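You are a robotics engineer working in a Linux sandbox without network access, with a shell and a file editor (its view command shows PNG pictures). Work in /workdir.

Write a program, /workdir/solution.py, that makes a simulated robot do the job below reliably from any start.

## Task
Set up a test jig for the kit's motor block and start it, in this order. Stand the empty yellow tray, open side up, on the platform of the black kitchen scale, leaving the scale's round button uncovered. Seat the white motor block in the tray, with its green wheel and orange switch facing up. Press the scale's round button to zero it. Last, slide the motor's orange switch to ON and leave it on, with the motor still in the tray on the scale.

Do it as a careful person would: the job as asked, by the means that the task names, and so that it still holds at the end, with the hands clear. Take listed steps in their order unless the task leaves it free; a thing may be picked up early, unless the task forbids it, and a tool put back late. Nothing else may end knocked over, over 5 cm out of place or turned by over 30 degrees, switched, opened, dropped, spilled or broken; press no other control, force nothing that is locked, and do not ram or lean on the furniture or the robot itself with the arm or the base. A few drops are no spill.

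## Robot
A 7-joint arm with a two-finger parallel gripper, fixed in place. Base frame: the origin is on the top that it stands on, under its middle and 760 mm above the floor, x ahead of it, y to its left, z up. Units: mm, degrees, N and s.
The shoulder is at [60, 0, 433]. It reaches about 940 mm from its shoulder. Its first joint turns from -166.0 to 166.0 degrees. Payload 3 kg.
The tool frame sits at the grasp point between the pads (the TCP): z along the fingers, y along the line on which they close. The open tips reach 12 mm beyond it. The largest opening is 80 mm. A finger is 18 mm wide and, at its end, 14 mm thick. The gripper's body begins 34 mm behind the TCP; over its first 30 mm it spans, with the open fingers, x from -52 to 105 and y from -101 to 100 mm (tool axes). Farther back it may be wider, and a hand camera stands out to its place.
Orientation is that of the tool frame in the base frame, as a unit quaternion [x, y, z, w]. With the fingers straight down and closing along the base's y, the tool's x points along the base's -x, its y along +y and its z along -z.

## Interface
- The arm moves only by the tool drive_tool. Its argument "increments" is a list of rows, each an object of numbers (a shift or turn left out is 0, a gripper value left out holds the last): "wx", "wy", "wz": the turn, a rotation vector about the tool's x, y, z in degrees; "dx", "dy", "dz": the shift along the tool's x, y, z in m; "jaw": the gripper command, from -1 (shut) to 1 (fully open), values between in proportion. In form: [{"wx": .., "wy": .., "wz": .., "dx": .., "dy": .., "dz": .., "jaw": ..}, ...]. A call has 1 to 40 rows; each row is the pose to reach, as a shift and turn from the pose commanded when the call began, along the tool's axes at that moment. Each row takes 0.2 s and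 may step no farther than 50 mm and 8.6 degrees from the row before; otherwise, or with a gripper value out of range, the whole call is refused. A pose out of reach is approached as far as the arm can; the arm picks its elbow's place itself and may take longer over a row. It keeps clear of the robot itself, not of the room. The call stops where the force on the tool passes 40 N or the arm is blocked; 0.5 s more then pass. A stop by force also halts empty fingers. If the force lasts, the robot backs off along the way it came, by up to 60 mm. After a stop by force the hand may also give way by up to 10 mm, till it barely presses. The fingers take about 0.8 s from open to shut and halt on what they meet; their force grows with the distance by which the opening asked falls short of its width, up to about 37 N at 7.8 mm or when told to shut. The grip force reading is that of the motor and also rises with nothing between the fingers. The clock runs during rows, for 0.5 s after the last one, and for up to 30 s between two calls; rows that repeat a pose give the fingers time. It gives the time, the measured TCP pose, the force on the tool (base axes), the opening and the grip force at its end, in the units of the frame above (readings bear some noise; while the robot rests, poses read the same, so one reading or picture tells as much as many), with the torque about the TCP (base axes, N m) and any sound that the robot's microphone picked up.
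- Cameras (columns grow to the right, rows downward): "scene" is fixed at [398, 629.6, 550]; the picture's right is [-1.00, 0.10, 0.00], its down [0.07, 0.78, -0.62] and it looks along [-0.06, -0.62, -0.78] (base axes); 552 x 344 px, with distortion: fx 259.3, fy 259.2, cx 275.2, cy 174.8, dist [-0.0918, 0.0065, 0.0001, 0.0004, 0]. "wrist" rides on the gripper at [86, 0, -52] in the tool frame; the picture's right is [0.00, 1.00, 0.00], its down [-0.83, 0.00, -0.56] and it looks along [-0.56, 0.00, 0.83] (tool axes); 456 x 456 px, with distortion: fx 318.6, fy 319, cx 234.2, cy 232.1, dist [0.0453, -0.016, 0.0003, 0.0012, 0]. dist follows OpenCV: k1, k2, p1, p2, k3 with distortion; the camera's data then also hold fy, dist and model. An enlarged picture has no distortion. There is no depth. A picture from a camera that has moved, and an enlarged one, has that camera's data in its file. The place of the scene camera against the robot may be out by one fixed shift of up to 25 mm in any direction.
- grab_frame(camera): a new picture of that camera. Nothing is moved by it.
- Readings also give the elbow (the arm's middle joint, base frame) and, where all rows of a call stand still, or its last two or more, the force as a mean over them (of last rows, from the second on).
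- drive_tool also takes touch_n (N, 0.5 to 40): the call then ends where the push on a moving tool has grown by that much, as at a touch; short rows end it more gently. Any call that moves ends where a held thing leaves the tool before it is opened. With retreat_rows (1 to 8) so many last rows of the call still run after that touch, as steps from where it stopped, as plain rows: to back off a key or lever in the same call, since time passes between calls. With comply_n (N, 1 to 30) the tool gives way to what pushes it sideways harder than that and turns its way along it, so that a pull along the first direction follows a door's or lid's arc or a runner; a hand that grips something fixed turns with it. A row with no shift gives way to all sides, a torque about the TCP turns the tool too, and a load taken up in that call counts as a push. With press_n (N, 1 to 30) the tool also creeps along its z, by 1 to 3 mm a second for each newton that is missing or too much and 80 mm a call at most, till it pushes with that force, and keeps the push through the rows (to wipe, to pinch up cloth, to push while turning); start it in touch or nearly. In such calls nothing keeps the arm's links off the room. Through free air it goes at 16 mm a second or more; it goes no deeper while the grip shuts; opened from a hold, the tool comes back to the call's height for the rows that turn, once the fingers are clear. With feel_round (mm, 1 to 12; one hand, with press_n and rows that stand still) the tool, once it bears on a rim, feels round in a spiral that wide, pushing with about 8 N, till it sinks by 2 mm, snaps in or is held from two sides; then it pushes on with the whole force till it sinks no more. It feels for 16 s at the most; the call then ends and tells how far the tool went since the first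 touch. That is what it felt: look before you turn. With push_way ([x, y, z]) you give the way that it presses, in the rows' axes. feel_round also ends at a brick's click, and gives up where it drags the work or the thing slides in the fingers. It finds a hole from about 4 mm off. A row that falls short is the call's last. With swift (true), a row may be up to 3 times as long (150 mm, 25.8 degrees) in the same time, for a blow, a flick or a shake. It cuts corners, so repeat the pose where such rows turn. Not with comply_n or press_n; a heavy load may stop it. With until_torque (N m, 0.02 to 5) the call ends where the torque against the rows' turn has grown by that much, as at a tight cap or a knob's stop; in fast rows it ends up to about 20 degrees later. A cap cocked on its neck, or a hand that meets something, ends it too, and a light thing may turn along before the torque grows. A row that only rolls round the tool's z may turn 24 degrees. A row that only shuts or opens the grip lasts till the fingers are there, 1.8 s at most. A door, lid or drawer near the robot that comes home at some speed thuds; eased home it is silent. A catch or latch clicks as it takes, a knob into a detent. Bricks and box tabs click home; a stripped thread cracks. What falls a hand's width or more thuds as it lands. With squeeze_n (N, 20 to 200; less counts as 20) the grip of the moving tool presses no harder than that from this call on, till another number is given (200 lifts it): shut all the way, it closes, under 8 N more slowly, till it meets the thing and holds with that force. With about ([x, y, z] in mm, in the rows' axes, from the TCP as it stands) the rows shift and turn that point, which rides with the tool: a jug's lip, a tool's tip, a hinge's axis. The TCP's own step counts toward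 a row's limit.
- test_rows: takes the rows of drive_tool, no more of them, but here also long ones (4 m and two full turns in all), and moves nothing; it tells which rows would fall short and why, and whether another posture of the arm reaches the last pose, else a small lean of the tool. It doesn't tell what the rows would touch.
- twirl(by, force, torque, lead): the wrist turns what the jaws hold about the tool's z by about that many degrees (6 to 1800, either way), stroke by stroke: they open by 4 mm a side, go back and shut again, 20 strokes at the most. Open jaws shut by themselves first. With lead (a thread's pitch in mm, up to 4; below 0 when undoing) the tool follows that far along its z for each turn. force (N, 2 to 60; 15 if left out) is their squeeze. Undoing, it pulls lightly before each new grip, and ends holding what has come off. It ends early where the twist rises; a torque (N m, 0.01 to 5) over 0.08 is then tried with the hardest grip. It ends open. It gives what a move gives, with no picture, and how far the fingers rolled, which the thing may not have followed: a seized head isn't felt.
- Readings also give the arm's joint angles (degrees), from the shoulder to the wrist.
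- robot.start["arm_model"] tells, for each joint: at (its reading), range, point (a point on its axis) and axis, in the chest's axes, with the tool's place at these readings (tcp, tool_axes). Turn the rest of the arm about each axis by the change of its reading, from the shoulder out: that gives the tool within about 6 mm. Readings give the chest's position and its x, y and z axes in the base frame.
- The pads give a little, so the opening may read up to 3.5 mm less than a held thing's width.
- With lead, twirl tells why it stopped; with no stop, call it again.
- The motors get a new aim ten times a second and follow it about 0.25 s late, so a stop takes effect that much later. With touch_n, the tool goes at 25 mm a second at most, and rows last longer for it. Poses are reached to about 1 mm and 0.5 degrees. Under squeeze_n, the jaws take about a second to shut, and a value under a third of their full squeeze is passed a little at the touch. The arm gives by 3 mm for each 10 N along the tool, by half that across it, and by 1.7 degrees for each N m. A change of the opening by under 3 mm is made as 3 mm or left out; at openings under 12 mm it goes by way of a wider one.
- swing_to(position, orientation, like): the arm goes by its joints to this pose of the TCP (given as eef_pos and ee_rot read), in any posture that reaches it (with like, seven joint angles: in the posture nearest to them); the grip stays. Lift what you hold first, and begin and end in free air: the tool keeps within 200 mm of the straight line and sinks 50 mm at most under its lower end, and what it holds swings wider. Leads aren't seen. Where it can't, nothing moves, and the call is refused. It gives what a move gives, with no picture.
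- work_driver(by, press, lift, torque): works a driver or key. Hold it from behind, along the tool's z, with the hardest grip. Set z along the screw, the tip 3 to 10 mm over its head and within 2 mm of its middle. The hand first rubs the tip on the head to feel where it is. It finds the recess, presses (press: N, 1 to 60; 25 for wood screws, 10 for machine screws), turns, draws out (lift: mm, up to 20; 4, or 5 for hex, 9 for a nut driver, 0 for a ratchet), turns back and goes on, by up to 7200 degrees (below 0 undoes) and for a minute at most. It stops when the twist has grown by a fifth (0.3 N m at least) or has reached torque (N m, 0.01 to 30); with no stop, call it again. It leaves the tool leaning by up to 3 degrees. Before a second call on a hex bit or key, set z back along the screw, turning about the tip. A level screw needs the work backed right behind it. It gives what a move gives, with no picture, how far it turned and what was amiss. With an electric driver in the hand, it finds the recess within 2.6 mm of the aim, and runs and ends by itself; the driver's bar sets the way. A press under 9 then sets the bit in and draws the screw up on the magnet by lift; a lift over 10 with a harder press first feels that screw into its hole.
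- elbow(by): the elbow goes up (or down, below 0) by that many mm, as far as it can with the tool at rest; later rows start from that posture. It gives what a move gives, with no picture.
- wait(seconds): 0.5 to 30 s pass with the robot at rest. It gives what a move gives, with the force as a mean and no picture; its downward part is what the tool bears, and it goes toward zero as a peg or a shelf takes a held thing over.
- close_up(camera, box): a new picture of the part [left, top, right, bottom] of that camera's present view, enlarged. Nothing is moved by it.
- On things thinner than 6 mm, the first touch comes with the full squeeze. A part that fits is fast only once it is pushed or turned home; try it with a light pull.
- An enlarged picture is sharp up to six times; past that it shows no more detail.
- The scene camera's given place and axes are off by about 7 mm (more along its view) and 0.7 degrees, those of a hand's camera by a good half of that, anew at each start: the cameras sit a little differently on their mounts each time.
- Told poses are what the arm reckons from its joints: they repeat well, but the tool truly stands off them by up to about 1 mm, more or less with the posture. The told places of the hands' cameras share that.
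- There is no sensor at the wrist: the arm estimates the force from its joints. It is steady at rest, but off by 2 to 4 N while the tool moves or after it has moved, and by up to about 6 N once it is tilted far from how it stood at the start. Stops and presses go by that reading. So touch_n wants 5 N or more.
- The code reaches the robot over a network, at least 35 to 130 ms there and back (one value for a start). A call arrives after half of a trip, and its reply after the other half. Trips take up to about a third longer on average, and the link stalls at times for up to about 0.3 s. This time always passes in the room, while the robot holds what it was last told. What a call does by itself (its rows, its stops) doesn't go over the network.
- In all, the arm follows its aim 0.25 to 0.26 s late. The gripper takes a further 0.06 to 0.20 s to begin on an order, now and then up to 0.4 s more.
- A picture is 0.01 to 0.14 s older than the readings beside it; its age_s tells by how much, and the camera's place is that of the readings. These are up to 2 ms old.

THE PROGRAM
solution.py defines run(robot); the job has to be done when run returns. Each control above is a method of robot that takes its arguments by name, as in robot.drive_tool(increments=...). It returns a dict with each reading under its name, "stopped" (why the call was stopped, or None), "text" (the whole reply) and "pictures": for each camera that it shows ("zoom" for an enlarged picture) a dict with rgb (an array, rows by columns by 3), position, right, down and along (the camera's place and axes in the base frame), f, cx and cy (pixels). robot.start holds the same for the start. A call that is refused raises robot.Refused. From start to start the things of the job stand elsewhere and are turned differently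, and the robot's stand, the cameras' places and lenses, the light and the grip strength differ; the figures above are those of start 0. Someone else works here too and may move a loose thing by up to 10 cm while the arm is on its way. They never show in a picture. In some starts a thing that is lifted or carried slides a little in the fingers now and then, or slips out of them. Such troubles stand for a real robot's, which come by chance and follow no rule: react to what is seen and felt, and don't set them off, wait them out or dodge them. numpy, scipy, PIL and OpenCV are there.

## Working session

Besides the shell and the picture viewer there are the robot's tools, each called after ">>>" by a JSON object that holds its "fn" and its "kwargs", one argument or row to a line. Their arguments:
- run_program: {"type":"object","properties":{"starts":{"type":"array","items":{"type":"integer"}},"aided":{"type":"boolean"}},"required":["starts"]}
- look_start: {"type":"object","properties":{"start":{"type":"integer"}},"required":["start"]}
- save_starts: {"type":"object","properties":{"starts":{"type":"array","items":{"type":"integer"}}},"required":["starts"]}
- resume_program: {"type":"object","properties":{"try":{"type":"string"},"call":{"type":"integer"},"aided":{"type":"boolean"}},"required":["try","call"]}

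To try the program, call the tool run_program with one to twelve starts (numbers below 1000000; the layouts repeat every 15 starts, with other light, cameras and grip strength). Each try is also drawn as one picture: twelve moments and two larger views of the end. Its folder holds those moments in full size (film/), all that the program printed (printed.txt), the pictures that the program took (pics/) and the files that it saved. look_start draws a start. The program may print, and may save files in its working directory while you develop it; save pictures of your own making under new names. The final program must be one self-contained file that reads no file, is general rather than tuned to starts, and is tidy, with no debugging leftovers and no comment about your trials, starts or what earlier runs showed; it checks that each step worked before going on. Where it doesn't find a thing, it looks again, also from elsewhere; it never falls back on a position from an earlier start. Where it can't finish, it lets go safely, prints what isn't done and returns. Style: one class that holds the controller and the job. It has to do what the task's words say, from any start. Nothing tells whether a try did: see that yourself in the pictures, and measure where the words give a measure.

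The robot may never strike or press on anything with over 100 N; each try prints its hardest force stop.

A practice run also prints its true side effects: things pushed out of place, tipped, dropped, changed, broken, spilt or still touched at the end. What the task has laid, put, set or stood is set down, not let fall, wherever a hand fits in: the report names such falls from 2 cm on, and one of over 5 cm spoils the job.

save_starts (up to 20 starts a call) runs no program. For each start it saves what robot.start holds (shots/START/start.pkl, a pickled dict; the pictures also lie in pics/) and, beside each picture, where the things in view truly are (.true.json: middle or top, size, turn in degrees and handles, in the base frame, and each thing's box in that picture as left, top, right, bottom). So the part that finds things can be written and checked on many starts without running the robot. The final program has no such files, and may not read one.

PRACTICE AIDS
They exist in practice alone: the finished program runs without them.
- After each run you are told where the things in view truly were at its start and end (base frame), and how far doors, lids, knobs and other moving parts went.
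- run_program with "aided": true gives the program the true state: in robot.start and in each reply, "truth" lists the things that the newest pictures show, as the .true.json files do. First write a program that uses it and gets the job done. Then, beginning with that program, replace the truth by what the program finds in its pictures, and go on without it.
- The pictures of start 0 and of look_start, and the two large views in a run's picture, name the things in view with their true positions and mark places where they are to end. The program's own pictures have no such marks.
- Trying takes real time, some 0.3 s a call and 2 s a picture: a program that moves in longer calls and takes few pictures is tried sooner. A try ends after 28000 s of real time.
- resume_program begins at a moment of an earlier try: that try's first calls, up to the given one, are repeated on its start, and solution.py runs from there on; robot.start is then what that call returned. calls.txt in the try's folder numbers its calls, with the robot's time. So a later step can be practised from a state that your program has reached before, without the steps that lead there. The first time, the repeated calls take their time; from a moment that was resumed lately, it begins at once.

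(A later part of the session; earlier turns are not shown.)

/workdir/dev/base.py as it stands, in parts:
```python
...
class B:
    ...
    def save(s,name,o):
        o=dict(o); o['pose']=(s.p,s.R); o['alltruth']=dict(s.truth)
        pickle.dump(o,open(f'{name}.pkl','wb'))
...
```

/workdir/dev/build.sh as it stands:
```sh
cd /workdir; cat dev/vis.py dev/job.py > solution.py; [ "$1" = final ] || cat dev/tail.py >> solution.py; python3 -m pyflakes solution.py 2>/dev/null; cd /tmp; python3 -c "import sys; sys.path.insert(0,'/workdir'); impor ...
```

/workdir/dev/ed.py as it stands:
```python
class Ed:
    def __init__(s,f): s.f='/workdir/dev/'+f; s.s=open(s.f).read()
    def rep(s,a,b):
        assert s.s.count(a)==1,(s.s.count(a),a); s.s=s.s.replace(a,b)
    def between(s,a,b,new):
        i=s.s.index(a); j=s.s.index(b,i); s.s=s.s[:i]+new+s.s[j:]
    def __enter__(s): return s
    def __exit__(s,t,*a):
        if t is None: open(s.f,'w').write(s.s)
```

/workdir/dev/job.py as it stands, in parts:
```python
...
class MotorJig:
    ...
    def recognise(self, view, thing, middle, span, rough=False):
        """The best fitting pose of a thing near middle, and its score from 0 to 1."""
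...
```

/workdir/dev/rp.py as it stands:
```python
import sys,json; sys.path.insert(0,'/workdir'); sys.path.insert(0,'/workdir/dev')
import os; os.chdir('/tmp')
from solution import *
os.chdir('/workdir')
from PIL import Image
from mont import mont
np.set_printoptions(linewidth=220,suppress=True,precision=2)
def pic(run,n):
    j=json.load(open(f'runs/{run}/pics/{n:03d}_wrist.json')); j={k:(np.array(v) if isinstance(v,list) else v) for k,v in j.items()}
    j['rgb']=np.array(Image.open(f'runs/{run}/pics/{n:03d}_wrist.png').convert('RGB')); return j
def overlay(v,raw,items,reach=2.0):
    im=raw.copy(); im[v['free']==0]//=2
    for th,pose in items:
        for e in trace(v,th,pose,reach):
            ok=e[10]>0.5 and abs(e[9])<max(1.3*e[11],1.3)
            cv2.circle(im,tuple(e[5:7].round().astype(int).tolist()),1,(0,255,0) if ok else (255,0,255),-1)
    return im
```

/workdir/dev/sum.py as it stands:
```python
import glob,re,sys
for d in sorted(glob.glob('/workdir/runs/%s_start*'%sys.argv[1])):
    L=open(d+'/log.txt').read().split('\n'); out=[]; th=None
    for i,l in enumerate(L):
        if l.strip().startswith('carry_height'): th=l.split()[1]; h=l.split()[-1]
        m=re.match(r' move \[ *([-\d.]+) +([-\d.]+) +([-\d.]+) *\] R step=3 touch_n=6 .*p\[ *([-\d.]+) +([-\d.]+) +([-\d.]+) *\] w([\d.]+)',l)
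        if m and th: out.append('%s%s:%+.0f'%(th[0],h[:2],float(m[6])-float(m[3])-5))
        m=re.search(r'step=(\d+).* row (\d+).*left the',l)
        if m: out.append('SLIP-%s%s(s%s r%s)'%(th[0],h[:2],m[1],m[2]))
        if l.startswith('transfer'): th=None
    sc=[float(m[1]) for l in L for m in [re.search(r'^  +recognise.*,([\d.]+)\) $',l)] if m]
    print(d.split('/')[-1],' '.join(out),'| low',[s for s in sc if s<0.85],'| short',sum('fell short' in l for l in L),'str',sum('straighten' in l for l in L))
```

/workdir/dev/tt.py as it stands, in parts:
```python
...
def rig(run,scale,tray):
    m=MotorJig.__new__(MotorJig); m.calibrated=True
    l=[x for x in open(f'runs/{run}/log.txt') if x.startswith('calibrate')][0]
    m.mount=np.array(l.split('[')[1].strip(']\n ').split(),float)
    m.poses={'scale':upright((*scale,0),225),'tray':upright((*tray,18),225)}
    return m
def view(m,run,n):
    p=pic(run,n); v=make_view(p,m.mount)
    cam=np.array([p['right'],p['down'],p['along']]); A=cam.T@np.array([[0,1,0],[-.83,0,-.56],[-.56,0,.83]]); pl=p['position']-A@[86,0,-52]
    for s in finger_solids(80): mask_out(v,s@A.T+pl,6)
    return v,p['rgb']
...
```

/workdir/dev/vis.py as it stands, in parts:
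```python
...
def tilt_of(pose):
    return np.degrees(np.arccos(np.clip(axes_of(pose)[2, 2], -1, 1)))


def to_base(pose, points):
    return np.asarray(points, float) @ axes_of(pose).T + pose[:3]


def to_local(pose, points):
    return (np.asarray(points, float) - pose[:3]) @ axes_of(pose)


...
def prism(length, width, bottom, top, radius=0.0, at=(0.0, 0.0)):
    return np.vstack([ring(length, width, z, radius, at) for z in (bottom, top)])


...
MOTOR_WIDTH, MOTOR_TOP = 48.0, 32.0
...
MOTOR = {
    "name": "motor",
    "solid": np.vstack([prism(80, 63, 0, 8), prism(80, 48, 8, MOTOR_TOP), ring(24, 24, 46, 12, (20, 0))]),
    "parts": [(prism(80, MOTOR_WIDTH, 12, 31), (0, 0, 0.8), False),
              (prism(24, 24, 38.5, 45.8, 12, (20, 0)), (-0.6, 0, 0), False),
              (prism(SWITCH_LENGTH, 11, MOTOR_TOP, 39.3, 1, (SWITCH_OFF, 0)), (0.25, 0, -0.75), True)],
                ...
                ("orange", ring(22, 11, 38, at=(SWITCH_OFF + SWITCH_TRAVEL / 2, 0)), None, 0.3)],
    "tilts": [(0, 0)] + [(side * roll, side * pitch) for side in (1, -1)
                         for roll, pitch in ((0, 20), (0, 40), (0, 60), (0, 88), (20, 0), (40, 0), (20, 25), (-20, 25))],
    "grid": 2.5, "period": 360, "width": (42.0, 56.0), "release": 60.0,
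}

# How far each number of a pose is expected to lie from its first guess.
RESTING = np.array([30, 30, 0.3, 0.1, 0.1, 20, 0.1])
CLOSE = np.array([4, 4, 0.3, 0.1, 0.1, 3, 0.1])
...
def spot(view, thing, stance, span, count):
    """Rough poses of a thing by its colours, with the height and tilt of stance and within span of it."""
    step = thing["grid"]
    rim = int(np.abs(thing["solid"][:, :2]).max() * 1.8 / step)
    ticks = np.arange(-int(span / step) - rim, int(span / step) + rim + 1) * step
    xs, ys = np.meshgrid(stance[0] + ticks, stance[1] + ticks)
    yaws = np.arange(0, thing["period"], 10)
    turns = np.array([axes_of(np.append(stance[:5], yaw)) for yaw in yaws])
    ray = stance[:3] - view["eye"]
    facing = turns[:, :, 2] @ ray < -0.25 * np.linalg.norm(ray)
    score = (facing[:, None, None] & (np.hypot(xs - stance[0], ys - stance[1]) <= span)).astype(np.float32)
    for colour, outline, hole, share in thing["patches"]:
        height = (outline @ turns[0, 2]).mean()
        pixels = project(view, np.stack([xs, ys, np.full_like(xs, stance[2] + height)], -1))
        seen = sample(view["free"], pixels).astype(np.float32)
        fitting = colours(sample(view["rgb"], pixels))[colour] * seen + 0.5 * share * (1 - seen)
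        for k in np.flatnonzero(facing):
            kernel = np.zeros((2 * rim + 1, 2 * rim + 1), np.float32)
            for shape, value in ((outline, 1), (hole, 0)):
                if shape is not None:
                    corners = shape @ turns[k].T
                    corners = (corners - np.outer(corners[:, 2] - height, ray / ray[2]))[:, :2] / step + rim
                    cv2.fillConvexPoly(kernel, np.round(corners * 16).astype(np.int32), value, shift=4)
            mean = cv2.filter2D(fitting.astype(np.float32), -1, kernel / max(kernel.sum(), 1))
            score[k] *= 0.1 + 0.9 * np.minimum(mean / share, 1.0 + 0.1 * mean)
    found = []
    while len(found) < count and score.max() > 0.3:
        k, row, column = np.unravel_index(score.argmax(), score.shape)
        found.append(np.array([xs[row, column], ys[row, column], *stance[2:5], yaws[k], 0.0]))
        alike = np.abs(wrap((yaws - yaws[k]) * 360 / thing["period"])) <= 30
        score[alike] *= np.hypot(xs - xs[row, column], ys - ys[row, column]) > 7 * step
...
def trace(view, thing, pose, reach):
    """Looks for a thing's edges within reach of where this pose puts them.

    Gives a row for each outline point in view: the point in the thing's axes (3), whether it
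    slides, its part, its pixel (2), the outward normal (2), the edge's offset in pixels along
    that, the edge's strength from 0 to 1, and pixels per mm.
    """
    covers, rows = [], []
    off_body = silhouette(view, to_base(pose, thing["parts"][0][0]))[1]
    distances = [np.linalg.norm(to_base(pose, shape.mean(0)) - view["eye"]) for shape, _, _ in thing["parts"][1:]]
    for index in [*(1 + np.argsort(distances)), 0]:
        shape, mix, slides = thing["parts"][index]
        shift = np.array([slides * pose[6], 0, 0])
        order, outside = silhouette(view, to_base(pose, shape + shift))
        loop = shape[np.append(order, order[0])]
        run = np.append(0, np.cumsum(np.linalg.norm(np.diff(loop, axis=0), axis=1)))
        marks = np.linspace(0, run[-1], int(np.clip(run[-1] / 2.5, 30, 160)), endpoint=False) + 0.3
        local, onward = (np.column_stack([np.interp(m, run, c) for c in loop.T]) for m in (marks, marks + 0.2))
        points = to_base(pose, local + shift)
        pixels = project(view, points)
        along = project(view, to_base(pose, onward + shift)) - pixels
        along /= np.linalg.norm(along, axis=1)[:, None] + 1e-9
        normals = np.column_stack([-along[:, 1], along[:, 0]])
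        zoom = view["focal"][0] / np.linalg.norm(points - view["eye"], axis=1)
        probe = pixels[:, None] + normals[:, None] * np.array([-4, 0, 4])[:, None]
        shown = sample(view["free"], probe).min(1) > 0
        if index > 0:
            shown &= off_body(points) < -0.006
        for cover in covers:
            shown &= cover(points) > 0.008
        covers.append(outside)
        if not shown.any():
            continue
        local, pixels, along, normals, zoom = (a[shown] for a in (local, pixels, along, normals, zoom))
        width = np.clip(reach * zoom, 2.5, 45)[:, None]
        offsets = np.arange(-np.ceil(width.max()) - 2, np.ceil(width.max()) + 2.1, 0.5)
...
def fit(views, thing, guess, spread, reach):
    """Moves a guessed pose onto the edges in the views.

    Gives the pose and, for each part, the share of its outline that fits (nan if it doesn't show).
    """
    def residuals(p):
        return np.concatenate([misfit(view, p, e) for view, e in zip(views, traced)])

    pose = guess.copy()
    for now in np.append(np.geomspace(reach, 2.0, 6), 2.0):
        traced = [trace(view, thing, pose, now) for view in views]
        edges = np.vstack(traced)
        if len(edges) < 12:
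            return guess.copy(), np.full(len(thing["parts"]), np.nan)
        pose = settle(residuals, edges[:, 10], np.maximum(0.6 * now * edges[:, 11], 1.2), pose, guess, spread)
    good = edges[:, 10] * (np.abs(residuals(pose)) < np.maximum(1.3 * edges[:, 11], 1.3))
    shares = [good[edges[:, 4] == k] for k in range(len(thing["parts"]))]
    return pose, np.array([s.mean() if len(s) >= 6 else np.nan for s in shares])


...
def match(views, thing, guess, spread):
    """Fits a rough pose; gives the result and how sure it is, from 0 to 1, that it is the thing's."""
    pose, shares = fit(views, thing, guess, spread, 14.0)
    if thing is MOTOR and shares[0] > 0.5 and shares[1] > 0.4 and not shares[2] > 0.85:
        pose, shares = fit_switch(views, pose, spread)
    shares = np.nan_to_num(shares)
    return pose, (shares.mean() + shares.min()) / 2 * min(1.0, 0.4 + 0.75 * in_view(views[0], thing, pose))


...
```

>>> {"fn": "run_program", "kwargs": {
  "starts": [48,49,50,51,52,53,54,55,56,57,58,59]
}}

```text
start 48: the program ran to its end; ended at 158 s after 101 calls; force stops 0; side effects: none; picture: runs/014_start48/film.png
truly, at the start (base frame, mm): spares tray middle [433.0, 412.0, 14.0], turned -72.0 degrees; kitchen scale pan top [310.0, 256.0, 18.0], turned -135.0 degrees; kit motor middle [586.0, 644.0, 16.0], turned -13.0 degrees; spares tray top [433.0, 412.0, 4.0], turned -72.0 degrees; kitchen scale tare button middle [197.0, 291.0, 19.0], slid to -0.0 (shut 0.0, open 2.0); motor switch middle [559.0, 651.0, 36.0], slid to 0.0 (shut 0.0, open 12.0); kitchen scale middle [297.0, 269.0, 9.0], turned -135.0 degrees
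truly, at the end (base frame, mm): spares tray middle [310.0, 257.0, 32.0], turned -134.0 degrees; kitchen scale pan top [310.0, 256.0, 18.0], turned -135.0 degrees; kit motor middle [309.0, 256.0, 38.0], turned -134.0 degrees; spares tray top [310.0, 257.0, 22.0], turned -134.0 degrees; kitchen scale tare button middle [197.0, 291.0, 19.0], slid to -0.0 (shut 0.0, open 2.0); motor switch middle [320.0, 268.0, 58.0], slid to 12.0 (shut 0.0, open 12.0); motor rotor middle [295.0, 242.0, 64.0], turned to 1892.6 degrees (shut 0.0, open 360.0); kitchen scale middle [297.0, 269.0, 9.0], turned -135.0 degrees; wing section front left panel middle [383.0, 90.0, 4.0], turned -160.0 degrees; wing section front right panel middle [301.0, 60.0, 4.0], turned -160.0 degrees; wing section slot beam middle [306.0, 45.0, 4.0], turned -160.0 degrees; wing section long pin middle [306.0, 45.0, 4.0], turned -70.0 degrees; wing section middle panel middle [392.0, 68.0, 4.0], turned -160.0 degrees; wing section long pin middle [291.0, 40.0, 4.0], turned -70.0 degrees; wing section back left panel middle [403.0, 38.0, 4.0], turned -160.0 degrees; wing section back right panel middle [320.0, 8.0, 4.0], turned -160.0 degrees
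truly, parts that move: kitchen scale tare button slides from 0 (shut) to 2 (open) mm: -0 at the start, -0 to 1.5 on the way, -0 at the end; motor switch slides from 0 (shut) to 12 (open) mm: 0 at the start, 0 to 12 on the way, 12 at the end; motor rotor turns from 0 (shut) to 360 (open) degrees: -0 at the start, -0 to 1892.6 on the way, 1892.6 at the end
Done: tray on the scale
The motor slipped out of the fingers.
Done: motor in the tray
Done: scale zeroed
Done: motor switched on

start 49: the program ran to its end; ended at 128 s after 83 calls; force stops 0; side effects: none; picture: runs/014_start49/film.png
truly, at the start (base frame, mm): spares tray middle [634.0, 10.0, 14.0], turned -78.0 degrees; kitchen scale pan top [450.0, -38.0, 18.0], turned 180.0 degrees; kit motor middle [901.0, 11.0, 16.0], turned 156.0 degrees; spares tray top [634.0, 10.0, 4.0], turned -78.0 degrees; kitchen scale middle [450.0, -20.0, 9.0], turned 180.0 degrees
truly, at the end (base frame, mm): spares tray middle [452.0, -37.0, 32.0], turned -180.0 degrees; kitchen scale pan top [450.0, -38.0, 18.0], turned 180.0 degrees; kit motor middle [450.0, -38.0, 38.0], turned -180.0 degrees; spares tray top [452.0, -37.0, 22.0], turned -180.0 degrees; kitchen scale tare button middle [395.0, 66.0, 19.0], slid to -0.0 (shut 0.0, open 2.0); motor switch middle [466.0, -38.0, 58.0], slid to 12.0 (shut 0.0, open 12.0); motor rotor middle [430.0, -38.0, 64.0], turned to 1914.2 degrees (shut 0.0, open 360.0); kitchen scale middle [450.0, -20.0, 9.0], turned 180.0 degrees; wing section front right panel middle [305.0, -170.0, 4.0], turned 155.0 degrees; wing section front left panel middle [385.0, -207.0, 4.0], turned 155.0 degrees; wing section slot beam middle [298.0, -185.0, 4.0], turned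 155.0 degrees; wing section long pin middle [298.0, -185.0, 4.0], turned -115.0 degrees; wing section long pin middle [284.0, -178.0, 4.0], turned -115.0 degrees; wing section middle panel middle [375.0, -229.0, 4.0], turned 155.0 degrees; wing section end beam middle [248.0, -179.0, 4.0], turned -115.0 degrees; wing section back right panel middle [281.0, -221.0, 4.0], turned 155.0 degrees
truly, parts that move: kitchen scale tare button slides from 0 (shut) to 2 (open) mm: -0 at the start, -0 to 1.6 on the way, -0 at the end; motor switch slides from 0 (shut) to 12 (open) mm: 0 at the start, 0 to 12 on the way, 12 at the end; motor rotor turns from 0 (shut) to 360 (open) degrees: -0 at the start, -0 to 1914.2 on the way, 1914.2 at the end
Done: tray on the scale
Done: motor in the tray
Done: scale zeroed
Done: motor switched on

start 50: the program ran to its end; ended at 158 s after 97 calls; force stops 0; side effects: none; picture: runs/014_start50/film.png
truly, at the start (base frame, mm): spares tray middle [479.0, 423.0, 14.0], turned -90.0 degrees; kitchen scale pan top [310.0, 256.0, 18.0], turned -135.0 degrees; kit motor middle [626.0, 556.0, 16.0], turned -179.0 degrees; spares tray top [479.0, 423.0, 4.0], turned -90.0 degrees; kitchen scale tare button middle [197.0, 291.0, 19.0], slid to -0.0 (shut 0.0, open 2.0); motor switch middle [654.0, 557.0, 36.0], slid to 0.0 (shut 0.0, open 12.0)
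truly, at the end (base frame, mm): spares tray middle [311.0, 258.0, 32.0], turned -135.0 degrees; kitchen scale pan top [310.0, 256.0, 18.0], turned -135.0 degrees; kit motor middle [311.0, 257.0, 38.0], turned -135.0 degrees; spares tray top [311.0, 258.0, 22.0], turned -135.0 degrees; kitchen scale tare button middle [197.0, 291.0, 19.0], slid to -0.0 (shut 0.0, open 2.0); motor switch middle [322.0, 268.0, 58.0], slid to 12.0 (shut 0.0, open 12.0); motor rotor middle [296.0, 243.0, 64.0], turned to 2040.2 degrees (shut 0.0, open 360.0); kitchen scale middle [297.0, 269.0, 9.0], turned -135.0 degrees; wing section front left panel middle [383.0, 90.0, 4.0], turned -160.0 degrees; wing section front right panel middle [301.0, 60.0, 4.0], turned -160.0 degrees; wing section slot beam middle [306.0, 45.0, 4.0], turned -160.0 degrees; wing section long pin middle [306.0, 45.0, 4.0], turned -70.0 degrees; wing section middle panel middle [392.0, 68.0, 4.0], turned -160.0 degrees; wing section long pin middle [291.0, 40.0, 4.0], turned -70.0 degrees; wing section back left panel middle [403.0, 38.0, 4.0], turned -160.0 degrees; wing section end beam middle [267.0, 14.0, 4.0], turned -70.0 degrees
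truly, parts that move: kitchen scale tare button slides from 0 (shut) to 2 (open) mm: -0 at the start, -0 to 1.6 on the way, -0 at the end; motor switch slides from 0 (shut) to 12 (open) mm: 0 at the start, 0 to 12 on the way, 12 at the end; motor rotor turns from 0 (shut) to 360 (open) degrees: 0 at the start, 0 to 2040.2 on the way, 2040.2 at the end
Done: tray on the scale
The motor slipped out of the fingers.
Done: motor in the tray
Done: scale zeroed
Done: motor switched on

start 51: the program ran to its end; ended at 102 s after 69 calls; force stops 0; side effects: none; picture: runs/014_start51/film.png
truly, at the start (base frame, mm): spares tray middle [557.0, 383.0, 14.0], turned -130.0 degrees; kitchen scale pan top [345.0, 291.0, 18.0], turned -135.0 degrees; kit motor middle [550.0, 550.0, 16.0], turned -44.0 degrees; spares tray top [557.0, 383.0, 4.0], turned -130.0 degrees; kitchen scale tare button middle [233.0, 326.0, 19.0], slid to -0.0 (shut 0.0, open 2.0); motor switch middle [530.0, 570.0, 36.0], slid to 0.0 (shut 0.0, open 12.0); wing section middle panel middle [427.0, 103.0, 4.0], turned -160.0 degrees; wing section front left panel middle [419.0, 126.0, 4.0], turned -160.0 degrees; wing section back left panel middle [438.0, 73.0, 4.0], turned -160.0 degrees; wing section left edge pin middle [467.0, 62.0, 4.0], turned -70.0 degrees; wing section right edge pin middle [422.0, 46.0, 4.0], turned -70.0 degrees; short pin middle [433.0, 39.0, 2.0], turned -157.0 degrees; wing section slot beam middle [341.0, 80.0, 4.0], turned -160.0 degrees; wing section front right panel middle [336.0, 95.0, 4.0], turned -160.0 degrees; wing section back right panel middle [355.0, 43.0, 4.0], turned -160.0 degrees; large section long pin middle [587.0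, 25.0, 4.0], turned 141.0 degrees
truly, at the end (base frame, mm): spares tray middle [347.0, 293.0, 32.0], turned -134.0 degrees; kitchen scale pan top [345.0, 291.0, 18.0], turned -135.0 degrees; kit motor middle [344.0, 291.0, 38.0], turned -134.0 degrees; spares tray top [347.0, 293.0, 22.0], turned -134.0 degrees; kitchen scale tare button middle [233.0, 326.0, 19.0], slid to -0.0 (shut 0.0, open 2.0); motor switch middle [355.0, 302.0, 58.0], slid to 12.0 (shut 0.0, open 12.0); motor rotor middle [330.0, 276.0, 64.0], turned to 1885.4 degrees (shut 0.0, open 360.0); kitchen scale middle [332.0, 304.0, 9.0], turned -135.0 degrees; wing section front left panel middle [419.0, 126.0, 4.0], turned -160.0 degrees; wing section front right panel middle [336.0, 95.0, 4.0], turned -160.0 degrees; wing section slot beam middle [341.0, 80.0, 4.0], turned -160.0 degrees; wing section long pin middle [341.0, 80.0, 4.0], turned -70.0 degrees; wing section middle panel middle [427.0, 103.0, 4.0], turned -160.0 degrees; wing section back left panel middle [438.0, 73.0, 4.0], turned -160.0 degrees; wing section back right panel middle [355.0, 43.0, 4.0], turned -160.0 degrees; pin pusher middle [322.0, -58.0, 5.0], turned -130.0 degrees
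truly, parts that move: kitchen scale tare button slides from 0 (shut) to 2 (open) mm: -0 at the start, -0 to 1.4 on the way, -0 at the end; motor switch slides from 0 (shut) to 12 (open) mm: 0 at the start, 0 to 12 on the way, 12 at the end; motor rotor turns from 0 (shut) to 360 (open) degrees: 0 at the start, 0 to 1885.4 on the way, 1885.4 at the end
Done: tray on the scale
Done: motor in the tray
Done: scale zeroed
Done: motor switched on

start 52: the program ran to its end; ended at 98 s after 67 calls; force stops 0; side effects: none; picture: runs/014_start52/film.png
truly, at the start (base frame, mm): spares tray middle [432.0, 443.0, 14.0], turned 142.0 degrees; kitchen scale pan top [345.0, 291.0, 18.0], turned -135.0 degrees; kit motor middle [519.0, 620.0, 16.0], turned -112.0 degrees; spares tray top [432.0, 443.0, 4.0], turned 142.0 degrees; kitchen scale tare button middle [233.0, 326.0, 19.0], slid to -0.0 (shut 0.0, open 2.0); kitchen scale middle [332.0, 304.0, 9.0], turned -135.0 degrees
truly, at the end (base frame, mm): spares tray middle [344.0, 292.0, 32.0], turned 45.0 degrees; kitchen scale pan top [345.0, 291.0, 18.0], turned -135.0 degrees; kit motor middle [342.0, 290.0, 38.0], turned -135.0 degrees; spares tray top [344.0, 292.0, 22.0], turned 45.0 degrees; kitchen scale tare button middle [233.0, 326.0, 19.0], slid to -0.0 (shut 0.0, open 2.0); motor switch middle [353.0, 301.0, 58.0], slid to 12.0 (shut 0.0, open 12.0); motor rotor middle [327.0, 276.0, 64.0], turned to 1939.4 degrees (shut 0.0, open 360.0); kitchen scale middle [332.0, 304.0, 9.0], turned -135.0 degrees; wing section front right panel middle [336.0, 95.0, 4.0], turned -160.0 degrees; wing section front left panel middle [419.0, 126.0, 4.0], turned -160.0 degrees; wing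 section slot beam middle [341.0, 80.0, 4.0], turned -160.0 degrees; wing section long pin middle [341.0, 80.0, 4.0], turned -70.0 degrees; wing section middle panel middle [427.0, 103.0, 4.0], turned -160.0 degrees; wing section end beam middle [302.0, 49.0, 4.0], turned -70.0 degrees; wing section back right panel middle [355.0, 43.0, 4.0], turned -160.0 degrees; wing section back left panel middle [438.0, 73.0, 4.0], turned -160.0 degrees
truly, parts that move: kitchen scale tare button slides from 0 (shut) to 2 (open) mm: -0 at the start, -0 to 1.3 on the way, -0 at the end; motor switch slides from 0 (shut) to 12 (open) mm: 0 at the start, 0 to 12 on the way, 12 at the end; motor rotor turns from 0 (shut) to 360 (open) degrees: 0 at the start, 0 to 1939.4 on the way, 1939.4 at the end
Done: tray on the scale
Done: motor in the tray
Done: scale zeroed
Done: motor switched on

start 53: the program ran to its end; ended at 108 s after 74 calls; force stops 0; side effects: none; picture: runs/014_start53/film.png
truly, at the start (base frame, mm): spares tray middle [486.0, 441.0, 14.0], turned 131.0 degrees; kitchen scale pan top [345.0, 291.0, 18.0], turned -135.0 degrees; kit motor middle [556.0, 558.0, 16.0], turned 30.0 degrees; spares tray top [486.0, 441.0, 4.0], turned 131.0 degrees; kitchen scale tare button middle [233.0, 326.0, 19.0], slid to -0.0 (shut 0.0, open 2.0); motor switch middle [532.0, 544.0, 36.0], slid to 0.0 (shut 0.0, open 12.0)
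truly, at the end (base frame, mm): spares tray middle [346.0, 292.0, 32.0], turned 45.0 degrees; kitchen scale pan top [345.0, 291.0, 18.0], turned -135.0 degrees; kit motor middle [348.0, 294.0, 38.0], turned 45.0 degrees; spares tray top [346.0, 292.0, 22.0], turned 45.0 degrees; kitchen scale tare button middle [233.0, 326.0, 19.0], slid to -0.0 (shut 0.0, open 2.0); motor switch middle [337.0, 283.0, 58.0], slid to 12.0 (shut 0.0, open 12.0); motor rotor middle [363.0, 308.0, 64.0], turned to 1979.0 degrees (shut 0.0, open 360.0); kitchen scale middle [332.0, 304.0, 9.0], turned -135.0 degrees; wing section front right panel middle [336.0, 95.0, 4.0], turned -160.0 degrees; wing section front left panel middle [419.0, 126.0, 4.0], turned -160.0 degrees; wing section slot beam middle [341.0, 80.0, 4.0], turned -160.0 degrees; wing section long pin middle [341.0, 80.0, 4.0], turned -70.0 degrees; wing section middle panel middle [427.0, 103.0, 4.0], turned -160.0 degrees; wing section back right panel middle [355.0, 43.0, 4.0], turned -160.0 degrees; wing section back left panel middle [438.0, 73.0, 4.0], turned -160.0 degrees; fifteen-hole beam middle [662.0, 263.0, 4.0], turned -175.0 degrees
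truly, parts that move: kitchen scale tare button slides from 0 (shut) to 2 (open) mm: -0 at the start, -0 to 1.5 on the way, -0 at the end; motor switch slides from 0 (shut) to 12 (open) mm: 0 at the start, 0 to 12 on the way, 12 at the end; motor rotor turns from 0 (shut) to 360 (open) degrees: 0 at the start, 0 to 1979 on the way, 1979 at the end
The tray isn't where it was.
Done: tray on the scale
Done: motor in the tray
Done: scale zeroed
Done: motor switched on

start 54: the program ran to its end; ended at 98 s after 65 calls; force stops 0; side effects: none; picture: runs/014_start54/film.png
truly, at the start (base frame, mm): spares tray middle [542.0, 408.0, 14.0], turned -34.0 degrees; kitchen scale pan top [345.0, 291.0, 18.0], turned -135.0 degrees; kit motor middle [645.0, 507.0, 16.0], turned -86.0 degrees; spares tray top [542.0, 408.0, 4.0], turned -34.0 degrees; kitchen scale tare button middle [233.0, 326.0, 19.0], slid to -0.0 (shut 0.0, open 2.0); motor switch middle [643.0, 535.0, 36.0], slid to 0.0 (shut 0.0, open 12.0); kitchen scale middle [332.0, 304.0, 9.0], turned -135.0 degrees; wing section front left panel middle [419.0, 126.0, 4.0], turned -160.0 degrees; fifteen-hole beam middle [662.0, 263.0, 4.0], turned -175.0 degrees; fifteen-hole beam middle [665.0, 255.0, 4.0], turned -175.0 degrees; wing section middle panel middle [427.0, 103.0, 4.0], turned -160.0 degrees; wide panel middle [675.0, 324.0, 4.0], turned -90.0 degrees; short pin middle [674.0, 218.0, 2.0], turned 164.0 degrees; short pin middle [670.0, 195.0, 2.0], turned 99.0 degrees; motor rotor middle [647.0, 487.0, 42.0], turned to -0.0 degrees (shut 0.0, open 360.0); wing section back left panel middle [438.0, 73.0, 4.0], turned -160.0 degrees
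truly, at the end (base frame, mm): spares tray middle [346.0, 292.0, 32.0], turned -135.0 degrees; kitchen scale pan top [345.0, 291.0, 18.0], turned -135.0 degrees; kit motor middle [344.0, 291.0, 38.0], turned -135.0 degrees; spares tray top [346.0, 292.0, 22.0], turned -135.0 degrees; kitchen scale tare button middle [233.0, 326.0, 19.0], slid to -0.0 (shut 0.0, open 2.0); motor switch middle [355.0, 302.0, 58.0], slid to 12.0 (shut 0.0, open 12.0); motor rotor middle [330.0, 277.0, 64.0], turned to 1925.0 degrees (shut 0.0, open 360.0); kitchen scale middle [332.0, 304.0, 9.0], turned -135.0 degrees; wing section front left panel middle [419.0, 126.0, 4.0], turned -160.0 degrees; wing section front right panel middle [336.0, 95.0, 4.0], turned -160.0 degrees; wing section slot beam middle [341.0, 80.0, 4.0], turned -160.0 degrees; wing section long pin middle [341.0, 80.0, 4.0], turned -70.0 degrees; wing section middle panel middle [427.0, 103.0, 4.0], turned -160.0 degrees; wing section back left panel middle [438.0, 73.0, 4.0], turned -160.0 degrees; wing section back right panel middle [355.0, 43.0, 4.0], turned -160.0 degrees; fifteen-hole beam middle [662.0, 263.0, 4.0], turned -175.0 degrees
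truly, parts that move: kitchen scale tare button slides from 0 (shut) to 2 (open) mm: -0 at the start, -0 to 1.5 on the way, -0 at the end; motor switch slides from 0 (shut) to 12 (open) mm: 0 at the start, 0 to 12 on the way, 12 at the end; motor rotor turns from 0 (shut) to 360 (open) degrees: -0 at the start, -0 to 1925 on the way, 1925 at the end
Done: tray on the scale
Done: motor in the tray
Done: scale zeroed
Done: motor switched on

start 55: the program ran to its end; ended at 133 s after 83 calls; force stops 0; side effects: none; picture: runs/014_start55/film.png
truly, at the start (base frame, mm): spares tray middle [617.0, 21.0, 14.0], turned -60.0 degrees; kitchen scale pan top [400.0, -38.0, 18.0], turned 180.0 degrees; kit motor middle [859.0, 35.0, 16.0], turned 22.0 degrees; spares tray top [617.0, 21.0, 4.0], turned -60.0 degrees; kitchen scale tare button middle [345.0, 66.0, 19.0], slid to -0.0 (shut 0.0, open 2.0); motor switch middle [833.0, 24.0, 36.0], slid to 0.0 (shut 0.0, open 12.0); wing section front left panel middle [335.0, -207.0, 4.0], turned 155.0 degrees; wing section middle panel middle [325.0, -229.0, 4.0], turned 155.0 degrees; wing section back left panel middle [311.0, -258.0, 4.0], turned 155.0 degrees; kitchen scale middle [400.0, -20.0, 9.0], turned 180.0 degrees; eleven-hole beam middle [454.0, -373.0, 4.0], turned 116.0 degrees; fifteen-hole beam middle [604.0, -282.0, 4.0], turned 140.0 degrees; fifteen-hole beam middle [600.0, -290.0, 4.0], turned 140.0 degrees; short pin middle [562.0, -336.0, 2.0], turned 54.0 degrees; short pin middle [580.0, -323.0, 2.0], turned 119.0 degrees; wing section front right panel middle [255.0, -170.0, 4.0], turned 155.0 degrees
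truly, at the end (base frame, mm): spares tray middle [400.0, -38.0, 32.0], turned 180.0 degrees; kitchen scale pan top [400.0, -38.0, 18.0], turned 180.0 degrees; kit motor middle [404.0, -38.0, 38.0], turned 0.0 degrees; spares tray top [400.0, -38.0, 22.0], turned 180.0 degrees; kitchen scale tare button middle [345.0, 66.0, 19.0], slid to -0.0 (shut 0.0, open 2.0); motor switch middle [388.0, -38.0, 58.0], slid to 12.0 (shut 0.0, open 12.0); motor rotor middle [424.0, -38.0, 64.0], turned to 2094.2 degrees (shut 0.0, open 360.0); kitchen scale middle [400.0, -20.0, 9.0], turned 180.0 degrees; wing section front left panel middle [335.0, -207.0, 4.0], turned 155.0 degrees; wing section front right panel middle [255.0, -170.0, 4.0], turned 155.0 degrees; wing section middle panel middle [325.0, -229.0, 4.0], turned 155.0 degrees; wing section slot beam middle [248.0, -185.0, 4.0], turned 155.0 degrees; wing section long pin middle [248.0, -185.0, 4.0], turned -115.0 degrees; wing section long pin middle [234.0, -178.0, 4.0], turned -115.0 degrees; wing section back left panel middle [311.0, -258.0, 4.0], turned 155.0 degrees; wing section end beam middle [198.0, -179.0, 4.0], turned -115.0 degrees
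truly, parts that move: kitchen scale tare button slides from 0 (shut) to 2 (open) mm: -0 at the start, -0 to 1.7 on the way, -0 at the end; motor switch slides from 0 (shut) to 12 (open) mm: 0 at the start, 0 to 12 on the way, 12 at the end; motor rotor turns from 0 (shut) to 360 (open) degrees: -0 at the start, -0 to 2094.2 on the way, 2094.2 at the end
Done: tray on the scale
Done: motor in the tray
Done: scale zeroed
Done: motor switched on

start 56: the program ran to its end; ended at 134 s after 86 calls; force stops 0; side effects: none; picture: runs/014_start56/film.png
truly, at the start (base frame, mm): spares tray middle [485.0, 409.0, 14.0], turned -31.0 degrees; kitchen scale pan top [310.0, 256.0, 18.0], turned -135.0 degrees; kit motor middle [568.0, 633.0, 16.0], turned -115.0 degrees; spares tray top [485.0, 409.0, 4.0], turned -31.0 degrees; kitchen scale tare button middle [197.0, 291.0, 19.0], slid to -0.0 (shut 0.0, open 2.0); motor switch middle [580.0, 658.0, 36.0], slid to 0.0 (shut 0.0, open 12.0); wing section front left panel middle [383.0, 90.0, 4.0], turned -160.0 degrees; wing section middle panel middle [392.0, 68.0, 4.0], turned -160.0 degrees; wing section left edge pin middle [432.0, 27.0, 4.0], turned -70.0 degrees; eleven-hole beam middle [584.0, 58.0, 4.0], turned 161.0 degrees; wing section back left panel middle [403.0, 38.0, 4.0], turned -160.0 degrees; short pin middle [635.0, 160.0, 2.0], turned 99.0 degrees; long pin middle [630.0, 97.0, 2.0], turned -162.0 degrees; short pin middle [641.0, 160.0, 2.0], turned 98.0 degrees; short pin middle [639.0, 182.0, 2.0], turned 164.0 degrees; fifteen-hole beam middle [629.0, 219.0, 4.0], turned -175.0 degrees
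truly, at the end (base frame, mm): spares tray middle [312.0, 257.0, 32.0], turned -135.0 degrees; kitchen scale pan top [310.0, 256.0, 18.0], turned -135.0 degrees; kit motor middle [311.0, 257.0, 38.0], turned -134.0 degrees; spares tray top [312.0, 257.0, 22.0], turned -135.0 degrees; kitchen scale tare button middle [197.0, 291.0, 19.0], slid to -0.0 (shut 0.0, open 2.0); motor switch middle [322.0, 268.0, 58.0], slid to 12.0 (shut 0.0, open 12.0); motor rotor middle [297.0, 242.0, 64.0], turned to 2004.2 degrees (shut 0.0, open 360.0); kitchen scale middle [297.0, 269.0, 9.0], turned -135.0 degrees; wing section front left panel middle [383.0, 90.0, 4.0], turned -160.0 degrees; wing section front right panel middle [301.0, 60.0, 4.0], turned -160.0 degrees; wing section slot beam middle [306.0, 45.0, 4.0], turned -160.0 degrees; wing section long pin middle [306.0, 45.0, 4.0], turned -70.0 degrees; wing section middle panel middle [392.0, 68.0, 4.0], turned -160.0 degrees; wing section back left panel middle [403.0, 38.0, 4.0], turned -160.0 degrees; wing section end beam middle [267.0, 14.0, 4.0], turned -70.0 degrees; wing section back right panel middle [320.0, 7.0, 4.0], turned -160.0 degrees
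truly, parts that move: kitchen scale tare button slides from 0 (shut) to 2 (open) mm: -0 at the start, -0 to 1.4 on the way, -0 at the end; motor switch slides from 0 (shut) to 12 (open) mm: 0 at the start, 0 to 12 on the way, 12 at the end; motor rotor turns from 0 (shut) to 360 (open) degrees: -0 at the start, -0 to 2004.2 on the way, 2004.2 at the end
Done: tray on the scale
Done: motor in the tray
Done: scale zeroed
Done: motor switched on

start 57: the program ran to its end; ended at 102 s after 72 calls; force stops 0; side effects: none; picture: runs/014_start57/film.png
truly, at the start (base frame, mm): spares tray middle [495.0, 424.0, 14.0], turned -45.0 degrees; kitchen scale pan top [345.0, 291.0, 18.0], turned -135.0 degrees; kit motor middle [521.0, 613.0, 16.0], turned 17.0 degrees; spares tray top [495.0, 424.0, 4.0], turned -45.0 degrees; kitchen scale tare button middle [233.0, 326.0, 19.0], slid to -0.0 (shut 0.0, open 2.0); motor switch middle [494.0, 605.0, 36.0], slid to 0.0 (shut 0.0, open 12.0); kitchen scale middle [332.0, 304.0, 9.0], turned -135.0 degrees
truly, at the end (base frame, mm): spares tray middle [346.0, 293.0, 32.0], turned -135.0 degrees; kitchen scale pan top [345.0, 291.0, 18.0], turned -135.0 degrees; kit motor middle [349.0, 296.0, 38.0], turned 45.0 degrees; spares tray top [346.0, 293.0, 22.0], turned -135.0 degrees; kitchen scale tare button middle [233.0, 326.0, 19.0], slid to -0.0 (shut 0.0, open 2.0); motor switch middle [338.0, 284.0, 58.0], slid to 12.0 (shut 0.0, open 12.0); motor rotor middle [363.0, 310.0, 64.0], turned to 2029.4 degrees (shut 0.0, open 360.0); kitchen scale middle [332.0, 304.0, 9.0], turned -135.0 degrees; wing section front left panel middle [419.0, 126.0, 4.0], turned -160.0 degrees; wing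 section front right panel middle [336.0, 95.0, 4.0], turned -160.0 degrees; wing section slot beam middle [341.0, 80.0, 4.0], turned -160.0 degrees; wing section long pin middle [341.0, 80.0, 4.0], turned -70.0 degrees; wing section middle panel middle [427.0, 103.0, 4.0], turned -160.0 degrees; wing section end beam middle [302.0, 49.0, 4.0], turned -70.0 degrees; wing section back left panel middle [438.0, 73.0, 4.0], turned -160.0 degrees; wing section back right panel middle [355.0, 43.0, 4.0], turned -160.0 degrees
truly, parts that move: kitchen scale tare button slides from 0 (shut) to 2 (open) mm: -0 at the start, -0 to 1.6 on the way, -0 at the end; motor switch slides from 0 (shut) to 12 (open) mm: 0 at the start, 0 to 12 on the way, 12 at the end; motor rotor turns from 0 (shut) to 360 (open) degrees: -0 at the start, -0 to 2029.4 on the way, 2029.4 at the end
Done: tray on the scale
The motor isn't where it was.
Done: motor in the tray
Done: scale zeroed
Done: motor switched on

start 58: the program ran to its end; ended at 161 s after 106 calls; force stops 0; side effects: none; picture: runs/014_start58/film.png
truly, at the start (base frame, mm): spares tray middle [530.0, 460.0, 14.0], turned -45.0 degrees; kitchen scale pan top [380.0, 327.0, 18.0], turned -135.0 degrees; kit motor middle [624.0, 525.0, 16.0], turned -39.0 degrees; spares tray top [530.0, 460.0, 4.0], turned -45.0 degrees; kitchen scale tare button middle [268.0, 361.0, 19.0], slid to -0.0 (shut 0.0, open 2.0); motor switch middle [602.0, 543.0, 36.0], slid to 0.0 (shut 0.0, open 12.0); wing section left edge pin middle [503.0, 98.0, 4.0], turned -70.0 degrees; wing section back left panel middle [473.0, 108.0, 4.0], turned -160.0 degrees; large section long pin middle [612.0, 48.0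, 4.0], turned 141.0 degrees; large section long pin middle [602.0, 36.0, 4.0], turned 141.0 degrees; large section long pin middle [622.0, 61.0, 4.0], turned 141.0 degrees; large section long pin middle [597.0, 30.0, 4.0], turned 141.0 degrees; large section long pin middle [592.0, 23.0, 4.0], turned 141.0 degrees; large section front beam middle [587.0, 17.0, 4.0], turned -129.0 degrees; short pin middle [468.0, 74.0, 2.0], turned -157.0 degrees; large section short pin middle [573.0, 7.0, 4.0], turned -39.0 degrees
truly, at the end (base frame, mm): spares tray middle [379.0, 328.0, 32.0], turned -135.0 degrees; kitchen scale pan top [380.0, 327.0, 18.0], turned -135.0 degrees; kit motor middle [379.0, 328.0, 38.0], turned -135.0 degrees; spares tray top [379.0, 328.0, 22.0], turned -135.0 degrees; kitchen scale tare button middle [268.0, 361.0, 19.0], slid to -0.0 (shut 0.0, open 2.0); motor switch middle [390.0, 340.0, 58.0], slid to 12.0 (shut 0.0, open 12.0); motor rotor middle [365.0, 314.0, 64.0], turned to 2130.2 degrees (shut 0.0, open 360.0); kitchen scale middle [368.0, 339.0, 9.0], turned -135.0 degrees; wing section front right panel middle [371.0, 131.0, 4.0], turned -160.0 degrees; wing section front left panel middle [454.0, 161.0, 4.0], turned -160.0 degrees; wing section slot beam middle [377.0, 116.0, 4.0], turned -160.0 degrees; wing section long pin middle [377.0, 116.0, 4.0], turned -70.0 degrees; wing section long pin middle [362.0, 110.0, 4.0], turned -70.0 degrees; wing section middle panel middle [462.0, 138.0, 4.0], turned -160.0 degrees; wing section end beam middle [337.0, 84.0, 4.0], turned -70.0 degrees; wing section back right panel middle [391.0, 78.0, 4.0], turned -160.0 degrees
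truly, parts that move: kitchen scale tare button slides from 0 (shut) to 2 (open) mm: -0 at the start, -0 to 1.5 on the way, -0 at the end; motor switch slides from 0 (shut) to 12 (open) mm: 0 at the start, 0 to 12 on the way, 12 at the end; motor rotor turns from 0 (shut) to 360 (open) degrees: 0 at the start, 0 to 2130.2 on the way, 2130.2 at the end
Done: tray on the scale
The motor slipped out of the fingers.
The motor slipped out of the fingers.
Done: motor in the tray
Done: scale zeroed
Done: motor switched on

start 59: the program ran to its end; ended at 143 s after 87 calls; force stops 0; side effects: none; picture: runs/014_start59/film.png
truly, at the start (base frame, mm): spares tray middle [505.0, 396.0, 14.0], turned 159.0 degrees; kitchen scale pan top [345.0, 291.0, 18.0], turned -135.0 degrees; kit motor middle [641.0, 610.0, 16.0], turned -121.0 degrees; spares tray top [505.0, 396.0, 4.0], turned 159.0 degrees; kitchen scale tare button middle [233.0, 326.0, 19.0], slid to -0.0 (shut 0.0, open 2.0); motor switch middle [655.0, 634.0, 36.0], slid to 0.0 (shut 0.0, open 12.0); wing section left edge pin middle [467.0, 62.0, 4.0], turned -70.0 degrees; wing section right edge pin middle [422.0, 46.0, 4.0], turned -70.0 degrees; short pin middle [433.0, 39.0, 2.0], turned -157.0 degrees; wing section back left panel middle [438.0, 73.0, 4.0], turned -160.0 degrees; wing section middle panel middle [427.0, 103.0, 4.0], turned -160.0 degrees; large section short pin middle [538.0, -28.0, 4.0], turned -39.0 degrees; large section long pin middle [531.0, -43.0, 4.0], turned 141.0 degrees; wing section back right panel middle [355.0, 43.0, 4.0], turned -160.0 degrees; wing section front left panel middle [419.0, 126.0, 4.0], turned -160.0 degrees; large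 section front beam middle [551.0, -18.0, 4.0], turned -129.0 degrees
truly, at the end (base frame, mm): spares tray middle [348.0, 293.0, 32.0], turned 46.0 degrees; kitchen scale pan top [345.0, 291.0, 18.0], turned -135.0 degrees; kit motor middle [347.0, 292.0, 38.0], turned -133.0 degrees; spares tray top [348.0, 293.0, 22.0], turned 46.0 degrees; kitchen scale tare button middle [233.0, 326.0, 19.0], slid to -0.0 (shut 0.0, open 2.0); motor switch middle [358.0, 304.0, 58.0], slid to 11.5 (shut 0.0, open 12.0); motor rotor middle [333.0, 277.0, 64.0], turned to 1914.2 degrees (shut 0.0, open 360.0); kitchen scale middle [332.0, 304.0, 9.0], turned -135.0 degrees; wing section front left panel middle [419.0, 126.0, 4.0], turned -160.0 degrees; wing section front right panel middle [336.0, 95.0, 4.0], turned -160.0 degrees; wing section slot beam middle [341.0, 80.0, 4.0], turned -160.0 degrees; wing section long pin middle [341.0, 80.0, 4.0], turned -70.0 degrees; wing section middle panel middle [427.0, 103.0, 4.0], turned -160.0 degrees; wing section back left panel middle [438.0, 73.0, 4.0], turned -160.0 degrees; wing section back right panel middle [355.0, 43.0, 4.0], turned -160.0 degrees; corner joiner middle [271.0, -56.0, 4.0], turned 175.0 degrees
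truly, parts that move: kitchen scale tare button slides from 0 (shut) to 2 (open) mm: -0 at the start, -0 to 1.6 on the way, -0 at the end; motor switch slides from 0 (shut) to 12 (open) mm: 0 at the start, 0 to 11.5 on the way, 11.5 at the end; motor rotor turns from 0 (shut) to 360 (open) degrees: -0 at the start, -0 to 1914.2 on the way, 1914.2 at the end
The tray isn't where it was.
Done: tray on the scale
Done: motor in the tray
Done: scale zeroed
Done: motor switched on
```

```bash
cd /workdir; python3 dev/sum.py 014; grep -A1 'left the' runs/014*/log.txt | grep -v jaws | sed -E 's/ +/ /g; s/F\[.*//; s/runs.014_//; s/.log.txt//' | cut -c1-150; grep 'step=2 touch_n=15' runs/014_start59/log.txt | sed -E 's/ +/ /g' | cut -c1-160; grep read_switch runs/014_start59/log.txt
```

```text
014_start48 t38:+9 t38:+9 m29:+0 SLIP-m67(s25 r1) m67:-0 | low [] | short 0 str 0
014_start49 t39:+1 m29:-0 m67:+0 | low [] | short 0 str 0
014_start50 t38:+2 m29:+0 SLIP-m67(s10 r7) m67:+0 | low [] | short 0 str 0
014_start51 t67:+0 m67:+0 | low [0.15] | short 0 str 0
014_start52 t38:+2 m67:-1 | low [] | short 0 str 0
014_start53 t38:+2 m67:+0 | low [] | short 0 str 0
014_start54 t67:+1 m67:-0 | low [] | short 0 str 0
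014_start55 t38:+2 m29:-0 m67:-1 | low [] | short 0 str 0
014_start56 t38:+1 m29:+15 m29:+15 m67:+0 | low [] | short 0 str 1
014_start57 t38:+1 m67:+0 | low [] | short 0 str 0
014_start58 t67:+1 SLIP-m67(s25 r9) SLIP-m67(s10 r6) m67:-0 | low [] | short 0 str 0
014_start59 t67:+4 t67:+4 m29:+0 m67:-0 | low [] | short 0 str 0
start48: move [310.3 258.2 92.4] R step=25 -> stopped in row 1: the ng left the tool | t90 p[511.2 550.4 92.6] w0.0 
--
start50: move [573.7 504.6 92.5] step=10 -> stopped in row 7: the ng left the tool | t88 p[573.3 504.7 92. ] w17.9 
--
start58: move [377.8 327.6 92.2] R step=25 -> stopped in row 9: the ng left the tool | t66 p[483.7 417.1 92.7] w25.2 
--
start58: move [514.3 447.6 92.3] step=10 -> stopped in row 6: the ng left the tool | t86 p[514. 446.8 79.4] w8.1 
move [367.3 313.2 69.2] R step=2 touch_n=15 -> None | t138 p[367.4 313.2 70.2] w0.0 F[ 1.2 -0.2 -0.9] q[ 53 33 -3 142 19 5 -16] 
read_switch -> 0.25 
read_switch -> 0.24 
read_switch -> 11.60 
```

```bash
cd /workdir; cp dev/vis.py dev/vis_v2.py; cp dev/job.py dev/job_v2.py; python3 - <<'E'
import sys; sys.path.insert(0,'dev')
from ed import Ed
with Ed('vis.py') as e:
    e.rep('''
# How far each number''','''
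# The motor on its side, end or back, known by its white body and green base alone.
MOTOR_BODY = MOTOR["parts"][0][0]
MOTOR_BASE = np.vstack([prism(80, MOTOR_WIDTH, 0.5, 12), prism(64, 63, 1.5, 7)])
OVERTURNED = dict(MOTOR, parts=[MOTOR["parts"][0], (MOTOR_BASE, (-0.6, 0.6, 0), False)],
                  patches=[("pale", MOTOR_BODY, MOTOR_BASE, 0.8), ("green", MOTOR_BASE, MOTOR_BODY, 0.7),
                           ("wood", prism(104, 86, -10, 44), prism(88, 68, -2, 36), 0.6)])


def looks_of(thing, pose):
    return OVERTURNED if thing is MOTOR and tilt_of(pose) > 70 else thing


# How far each number''')
    e.rep('''    "tilts": [(0, 0)] + [(side * roll, side * pitch) for side in (1, -1)
                         for roll, pitch in ((0, 20), (0, 40), (0, 60), (0, 88), (20, 0), (40, 0), (20, 25), (-20, 25))],
''','''    "tilts": [(0, 0), (0, 20), (0, -20), (0, 40), (0, -40), (0, 58), (0, -58), (20, 0), (-20, 0), (40, 0), (-40, 0),
              (20, 25), (20, -25), (-20, 25), (-20, -25), (0, 90), (107, 0), (180, 0)],
''')
    e.rep('''    step = thing["grid"]
''','''    thing, step = looks_of(thing, stance), thing["grid"]
''')
    e.rep('''    facing = turns[:, :, 2] @ ray < -0.25 * np.linalg.norm(ray)
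''','''    facing = (turns[:, :, 2] @ ray < -0.25 * np.linalg.norm(ray)) | (thing is OVERTURNED)
''')
    e.rep("np.round(corners * 16).astype(np.int32), value","cv2.convexHull(np.round(corners * 16).astype(np.int32)), value")
    e.between('''    distances = [np.linalg.norm(to_base(pose, shape''','''        shape, mix, slides = thing["parts"][index]''','''    heights = np.array([shape[:, 2].mean() for shape, _, _ in thing["parts"]])
    for index in np.argsort(np.abs(heights - to_local(pose, view["eye"])[2])):
''')
    e.rep("        if index > 0:\n","        if heights[index] > heights[0]:\n")
    e.rep('''    pose = guess.copy()
    for now''','''    thing, pose = looks_of(thing, guess), guess.copy()
    for now''')
    e.rep('''    if thing is MOTOR and shares[0] > 0.5''','''    if looks_of(thing, pose) is not looks_of(thing, guess):
        return pose, 0.0
    if looks_of(thing, pose) is MOTOR and shares[0] > 0.5''')
E
bash dev/build.sh final
for s in 47 33; do python3 - <<E
import re,glob
n=[int(re.findall(r'(\d+)_wrist',f)[0]) for f in sorted(glob.glob('runs/013_start$s/pics/*wrist.png'))]
print(n)
E
done
cat > dev/t3.py <<'E'
from tt import *
ims=[]
for run,sc,tr,mid in (('013_start47',(332,304),(345,291),(390,335,22)),('013_start33',(297,269),(309,257),(350,300,22))):
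    m=rig(run,sc,tr); ns=[int(f[-13:-10]) for f in sorted(__import__('glob').glob(f'runs/{run}/pics/*wrist.png'))]
    L=[l for l in open(f'runs/{run}/log.txt') if 'snap' in l or 'w0.0' in l or 'jaws 80' in l or 'recognise' in l]
    k=0; use=[]
    for i,l in enumerate(L):
        if 'snap' in l:
            k+=1
            if i+1<len(L) and 'view motor' in L[i+1] and 'rough' not in L[i+1] and any('jaws 80' in x for x in L[:i]): use.append(ns[k])
    print(use)
    for n in use[:5]:
        v,raw=view(m,run,n); t=time.time(); p,s=m.recognise(v,MOTOR,np.array(mid,float),210)
        print(run,n,p,round(s,2),*((to_base(p,(0,0,16)),fit([v],MOTOR,p,CLOSE,2)[1]) if p is not None else ()),round(time.time()-t,1))
        ims.append(cv2.resize(overlay(v,raw,[(looks_of(MOTOR,p),p)]) if p is not None else raw,(380,380)))
Image.fromarray(np.vstack([np.hstack(ims[k:k+5]) for k in (0,5)])).save('/tmp/m.png')
E
python3 dev/t3.py
```

```text
[0, 3, 5, 8, 11, 13, 16, 18, 22, 24, 26, 29, 34, 42, 44, 47, 49, 51, 62, 65, 67, 69, 81, 83, 85, 88, 91, 94, 97, 100, 102, 107, 109, 112, 114, 117, 122, 124, 127, 129, 131, 134, 136, 138, 141, 144, 147]
[0, 3, 5, 8, 11, 13, 16, 18, 20, 25, 31, 34, 37, 39, 41, 52, 54, 57, 59, 71, 73, 75, 78, 81, 84, 87, 90, 92, 95, 97, 100, 102, 107, 109, 112, 114, 116, 121, 123, 126, 128, 133, 135, 138]
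[62, 85, 88, 91, 94, 97]
013_start47 62 [539.7  497.71   1.92   4.82  15.5    0.96   0.  ] 0.16 [543.98 496.43  17.29] [0.3 1.  0. ] 5.6
013_start47 85 [527.32 469.26  34.53 110.06  -5.99 343.98   0.  ] 0.23 [523.73 454.66  29.07] [0.41 0.26] 7.7
013_start47 88 [553.77 420.06  34.05 117.99   6.71 277.48   0.  ] 0.29 [539.65 419.09  26.59] [0.42 0.35] 7.8
013_start47 91 [516.5  451.11  45.67 187.7   -3.44 285.27   0.  ] 0.36 [518.82 450.76  29.84] [1.   0.44] 6.2
013_start47 94 [354.94  95.65  46.47 184.15   1.37 377.36   0.  ] 0.26 [354.23  96.64  30.52] [0.72 0.15] 6.3
[52, 75, 78, 81, 84, 87]
013_start33 52 None 0.0 5.0
013_start33 75 [248.05 307.67  26.23  -5.12 -37.04 319.24   0.  ] 0.21 [241.71 315.02  38.95] [0.34 0.21 0.47] 7.9
013_start33 78 [317.42 506.06  47.1  172.91   5.6  222.66   0.  ] 0.27 [317.22 508.57  31.3 ] [0.3  0.72] 7.5
013_start33 81 [428.62 306.77  32.4  107.89   0.21 142.72   0.  ] 0.82 [437.86 318.87  27.48] [1.   0.83] 6.4
013_start33 84 [429.19 306.55  33.71 109.    -0.74 143.17   0.  ] 0.56 [438.21 318.7   28.5 ] [1.   0.49] 6.6
```

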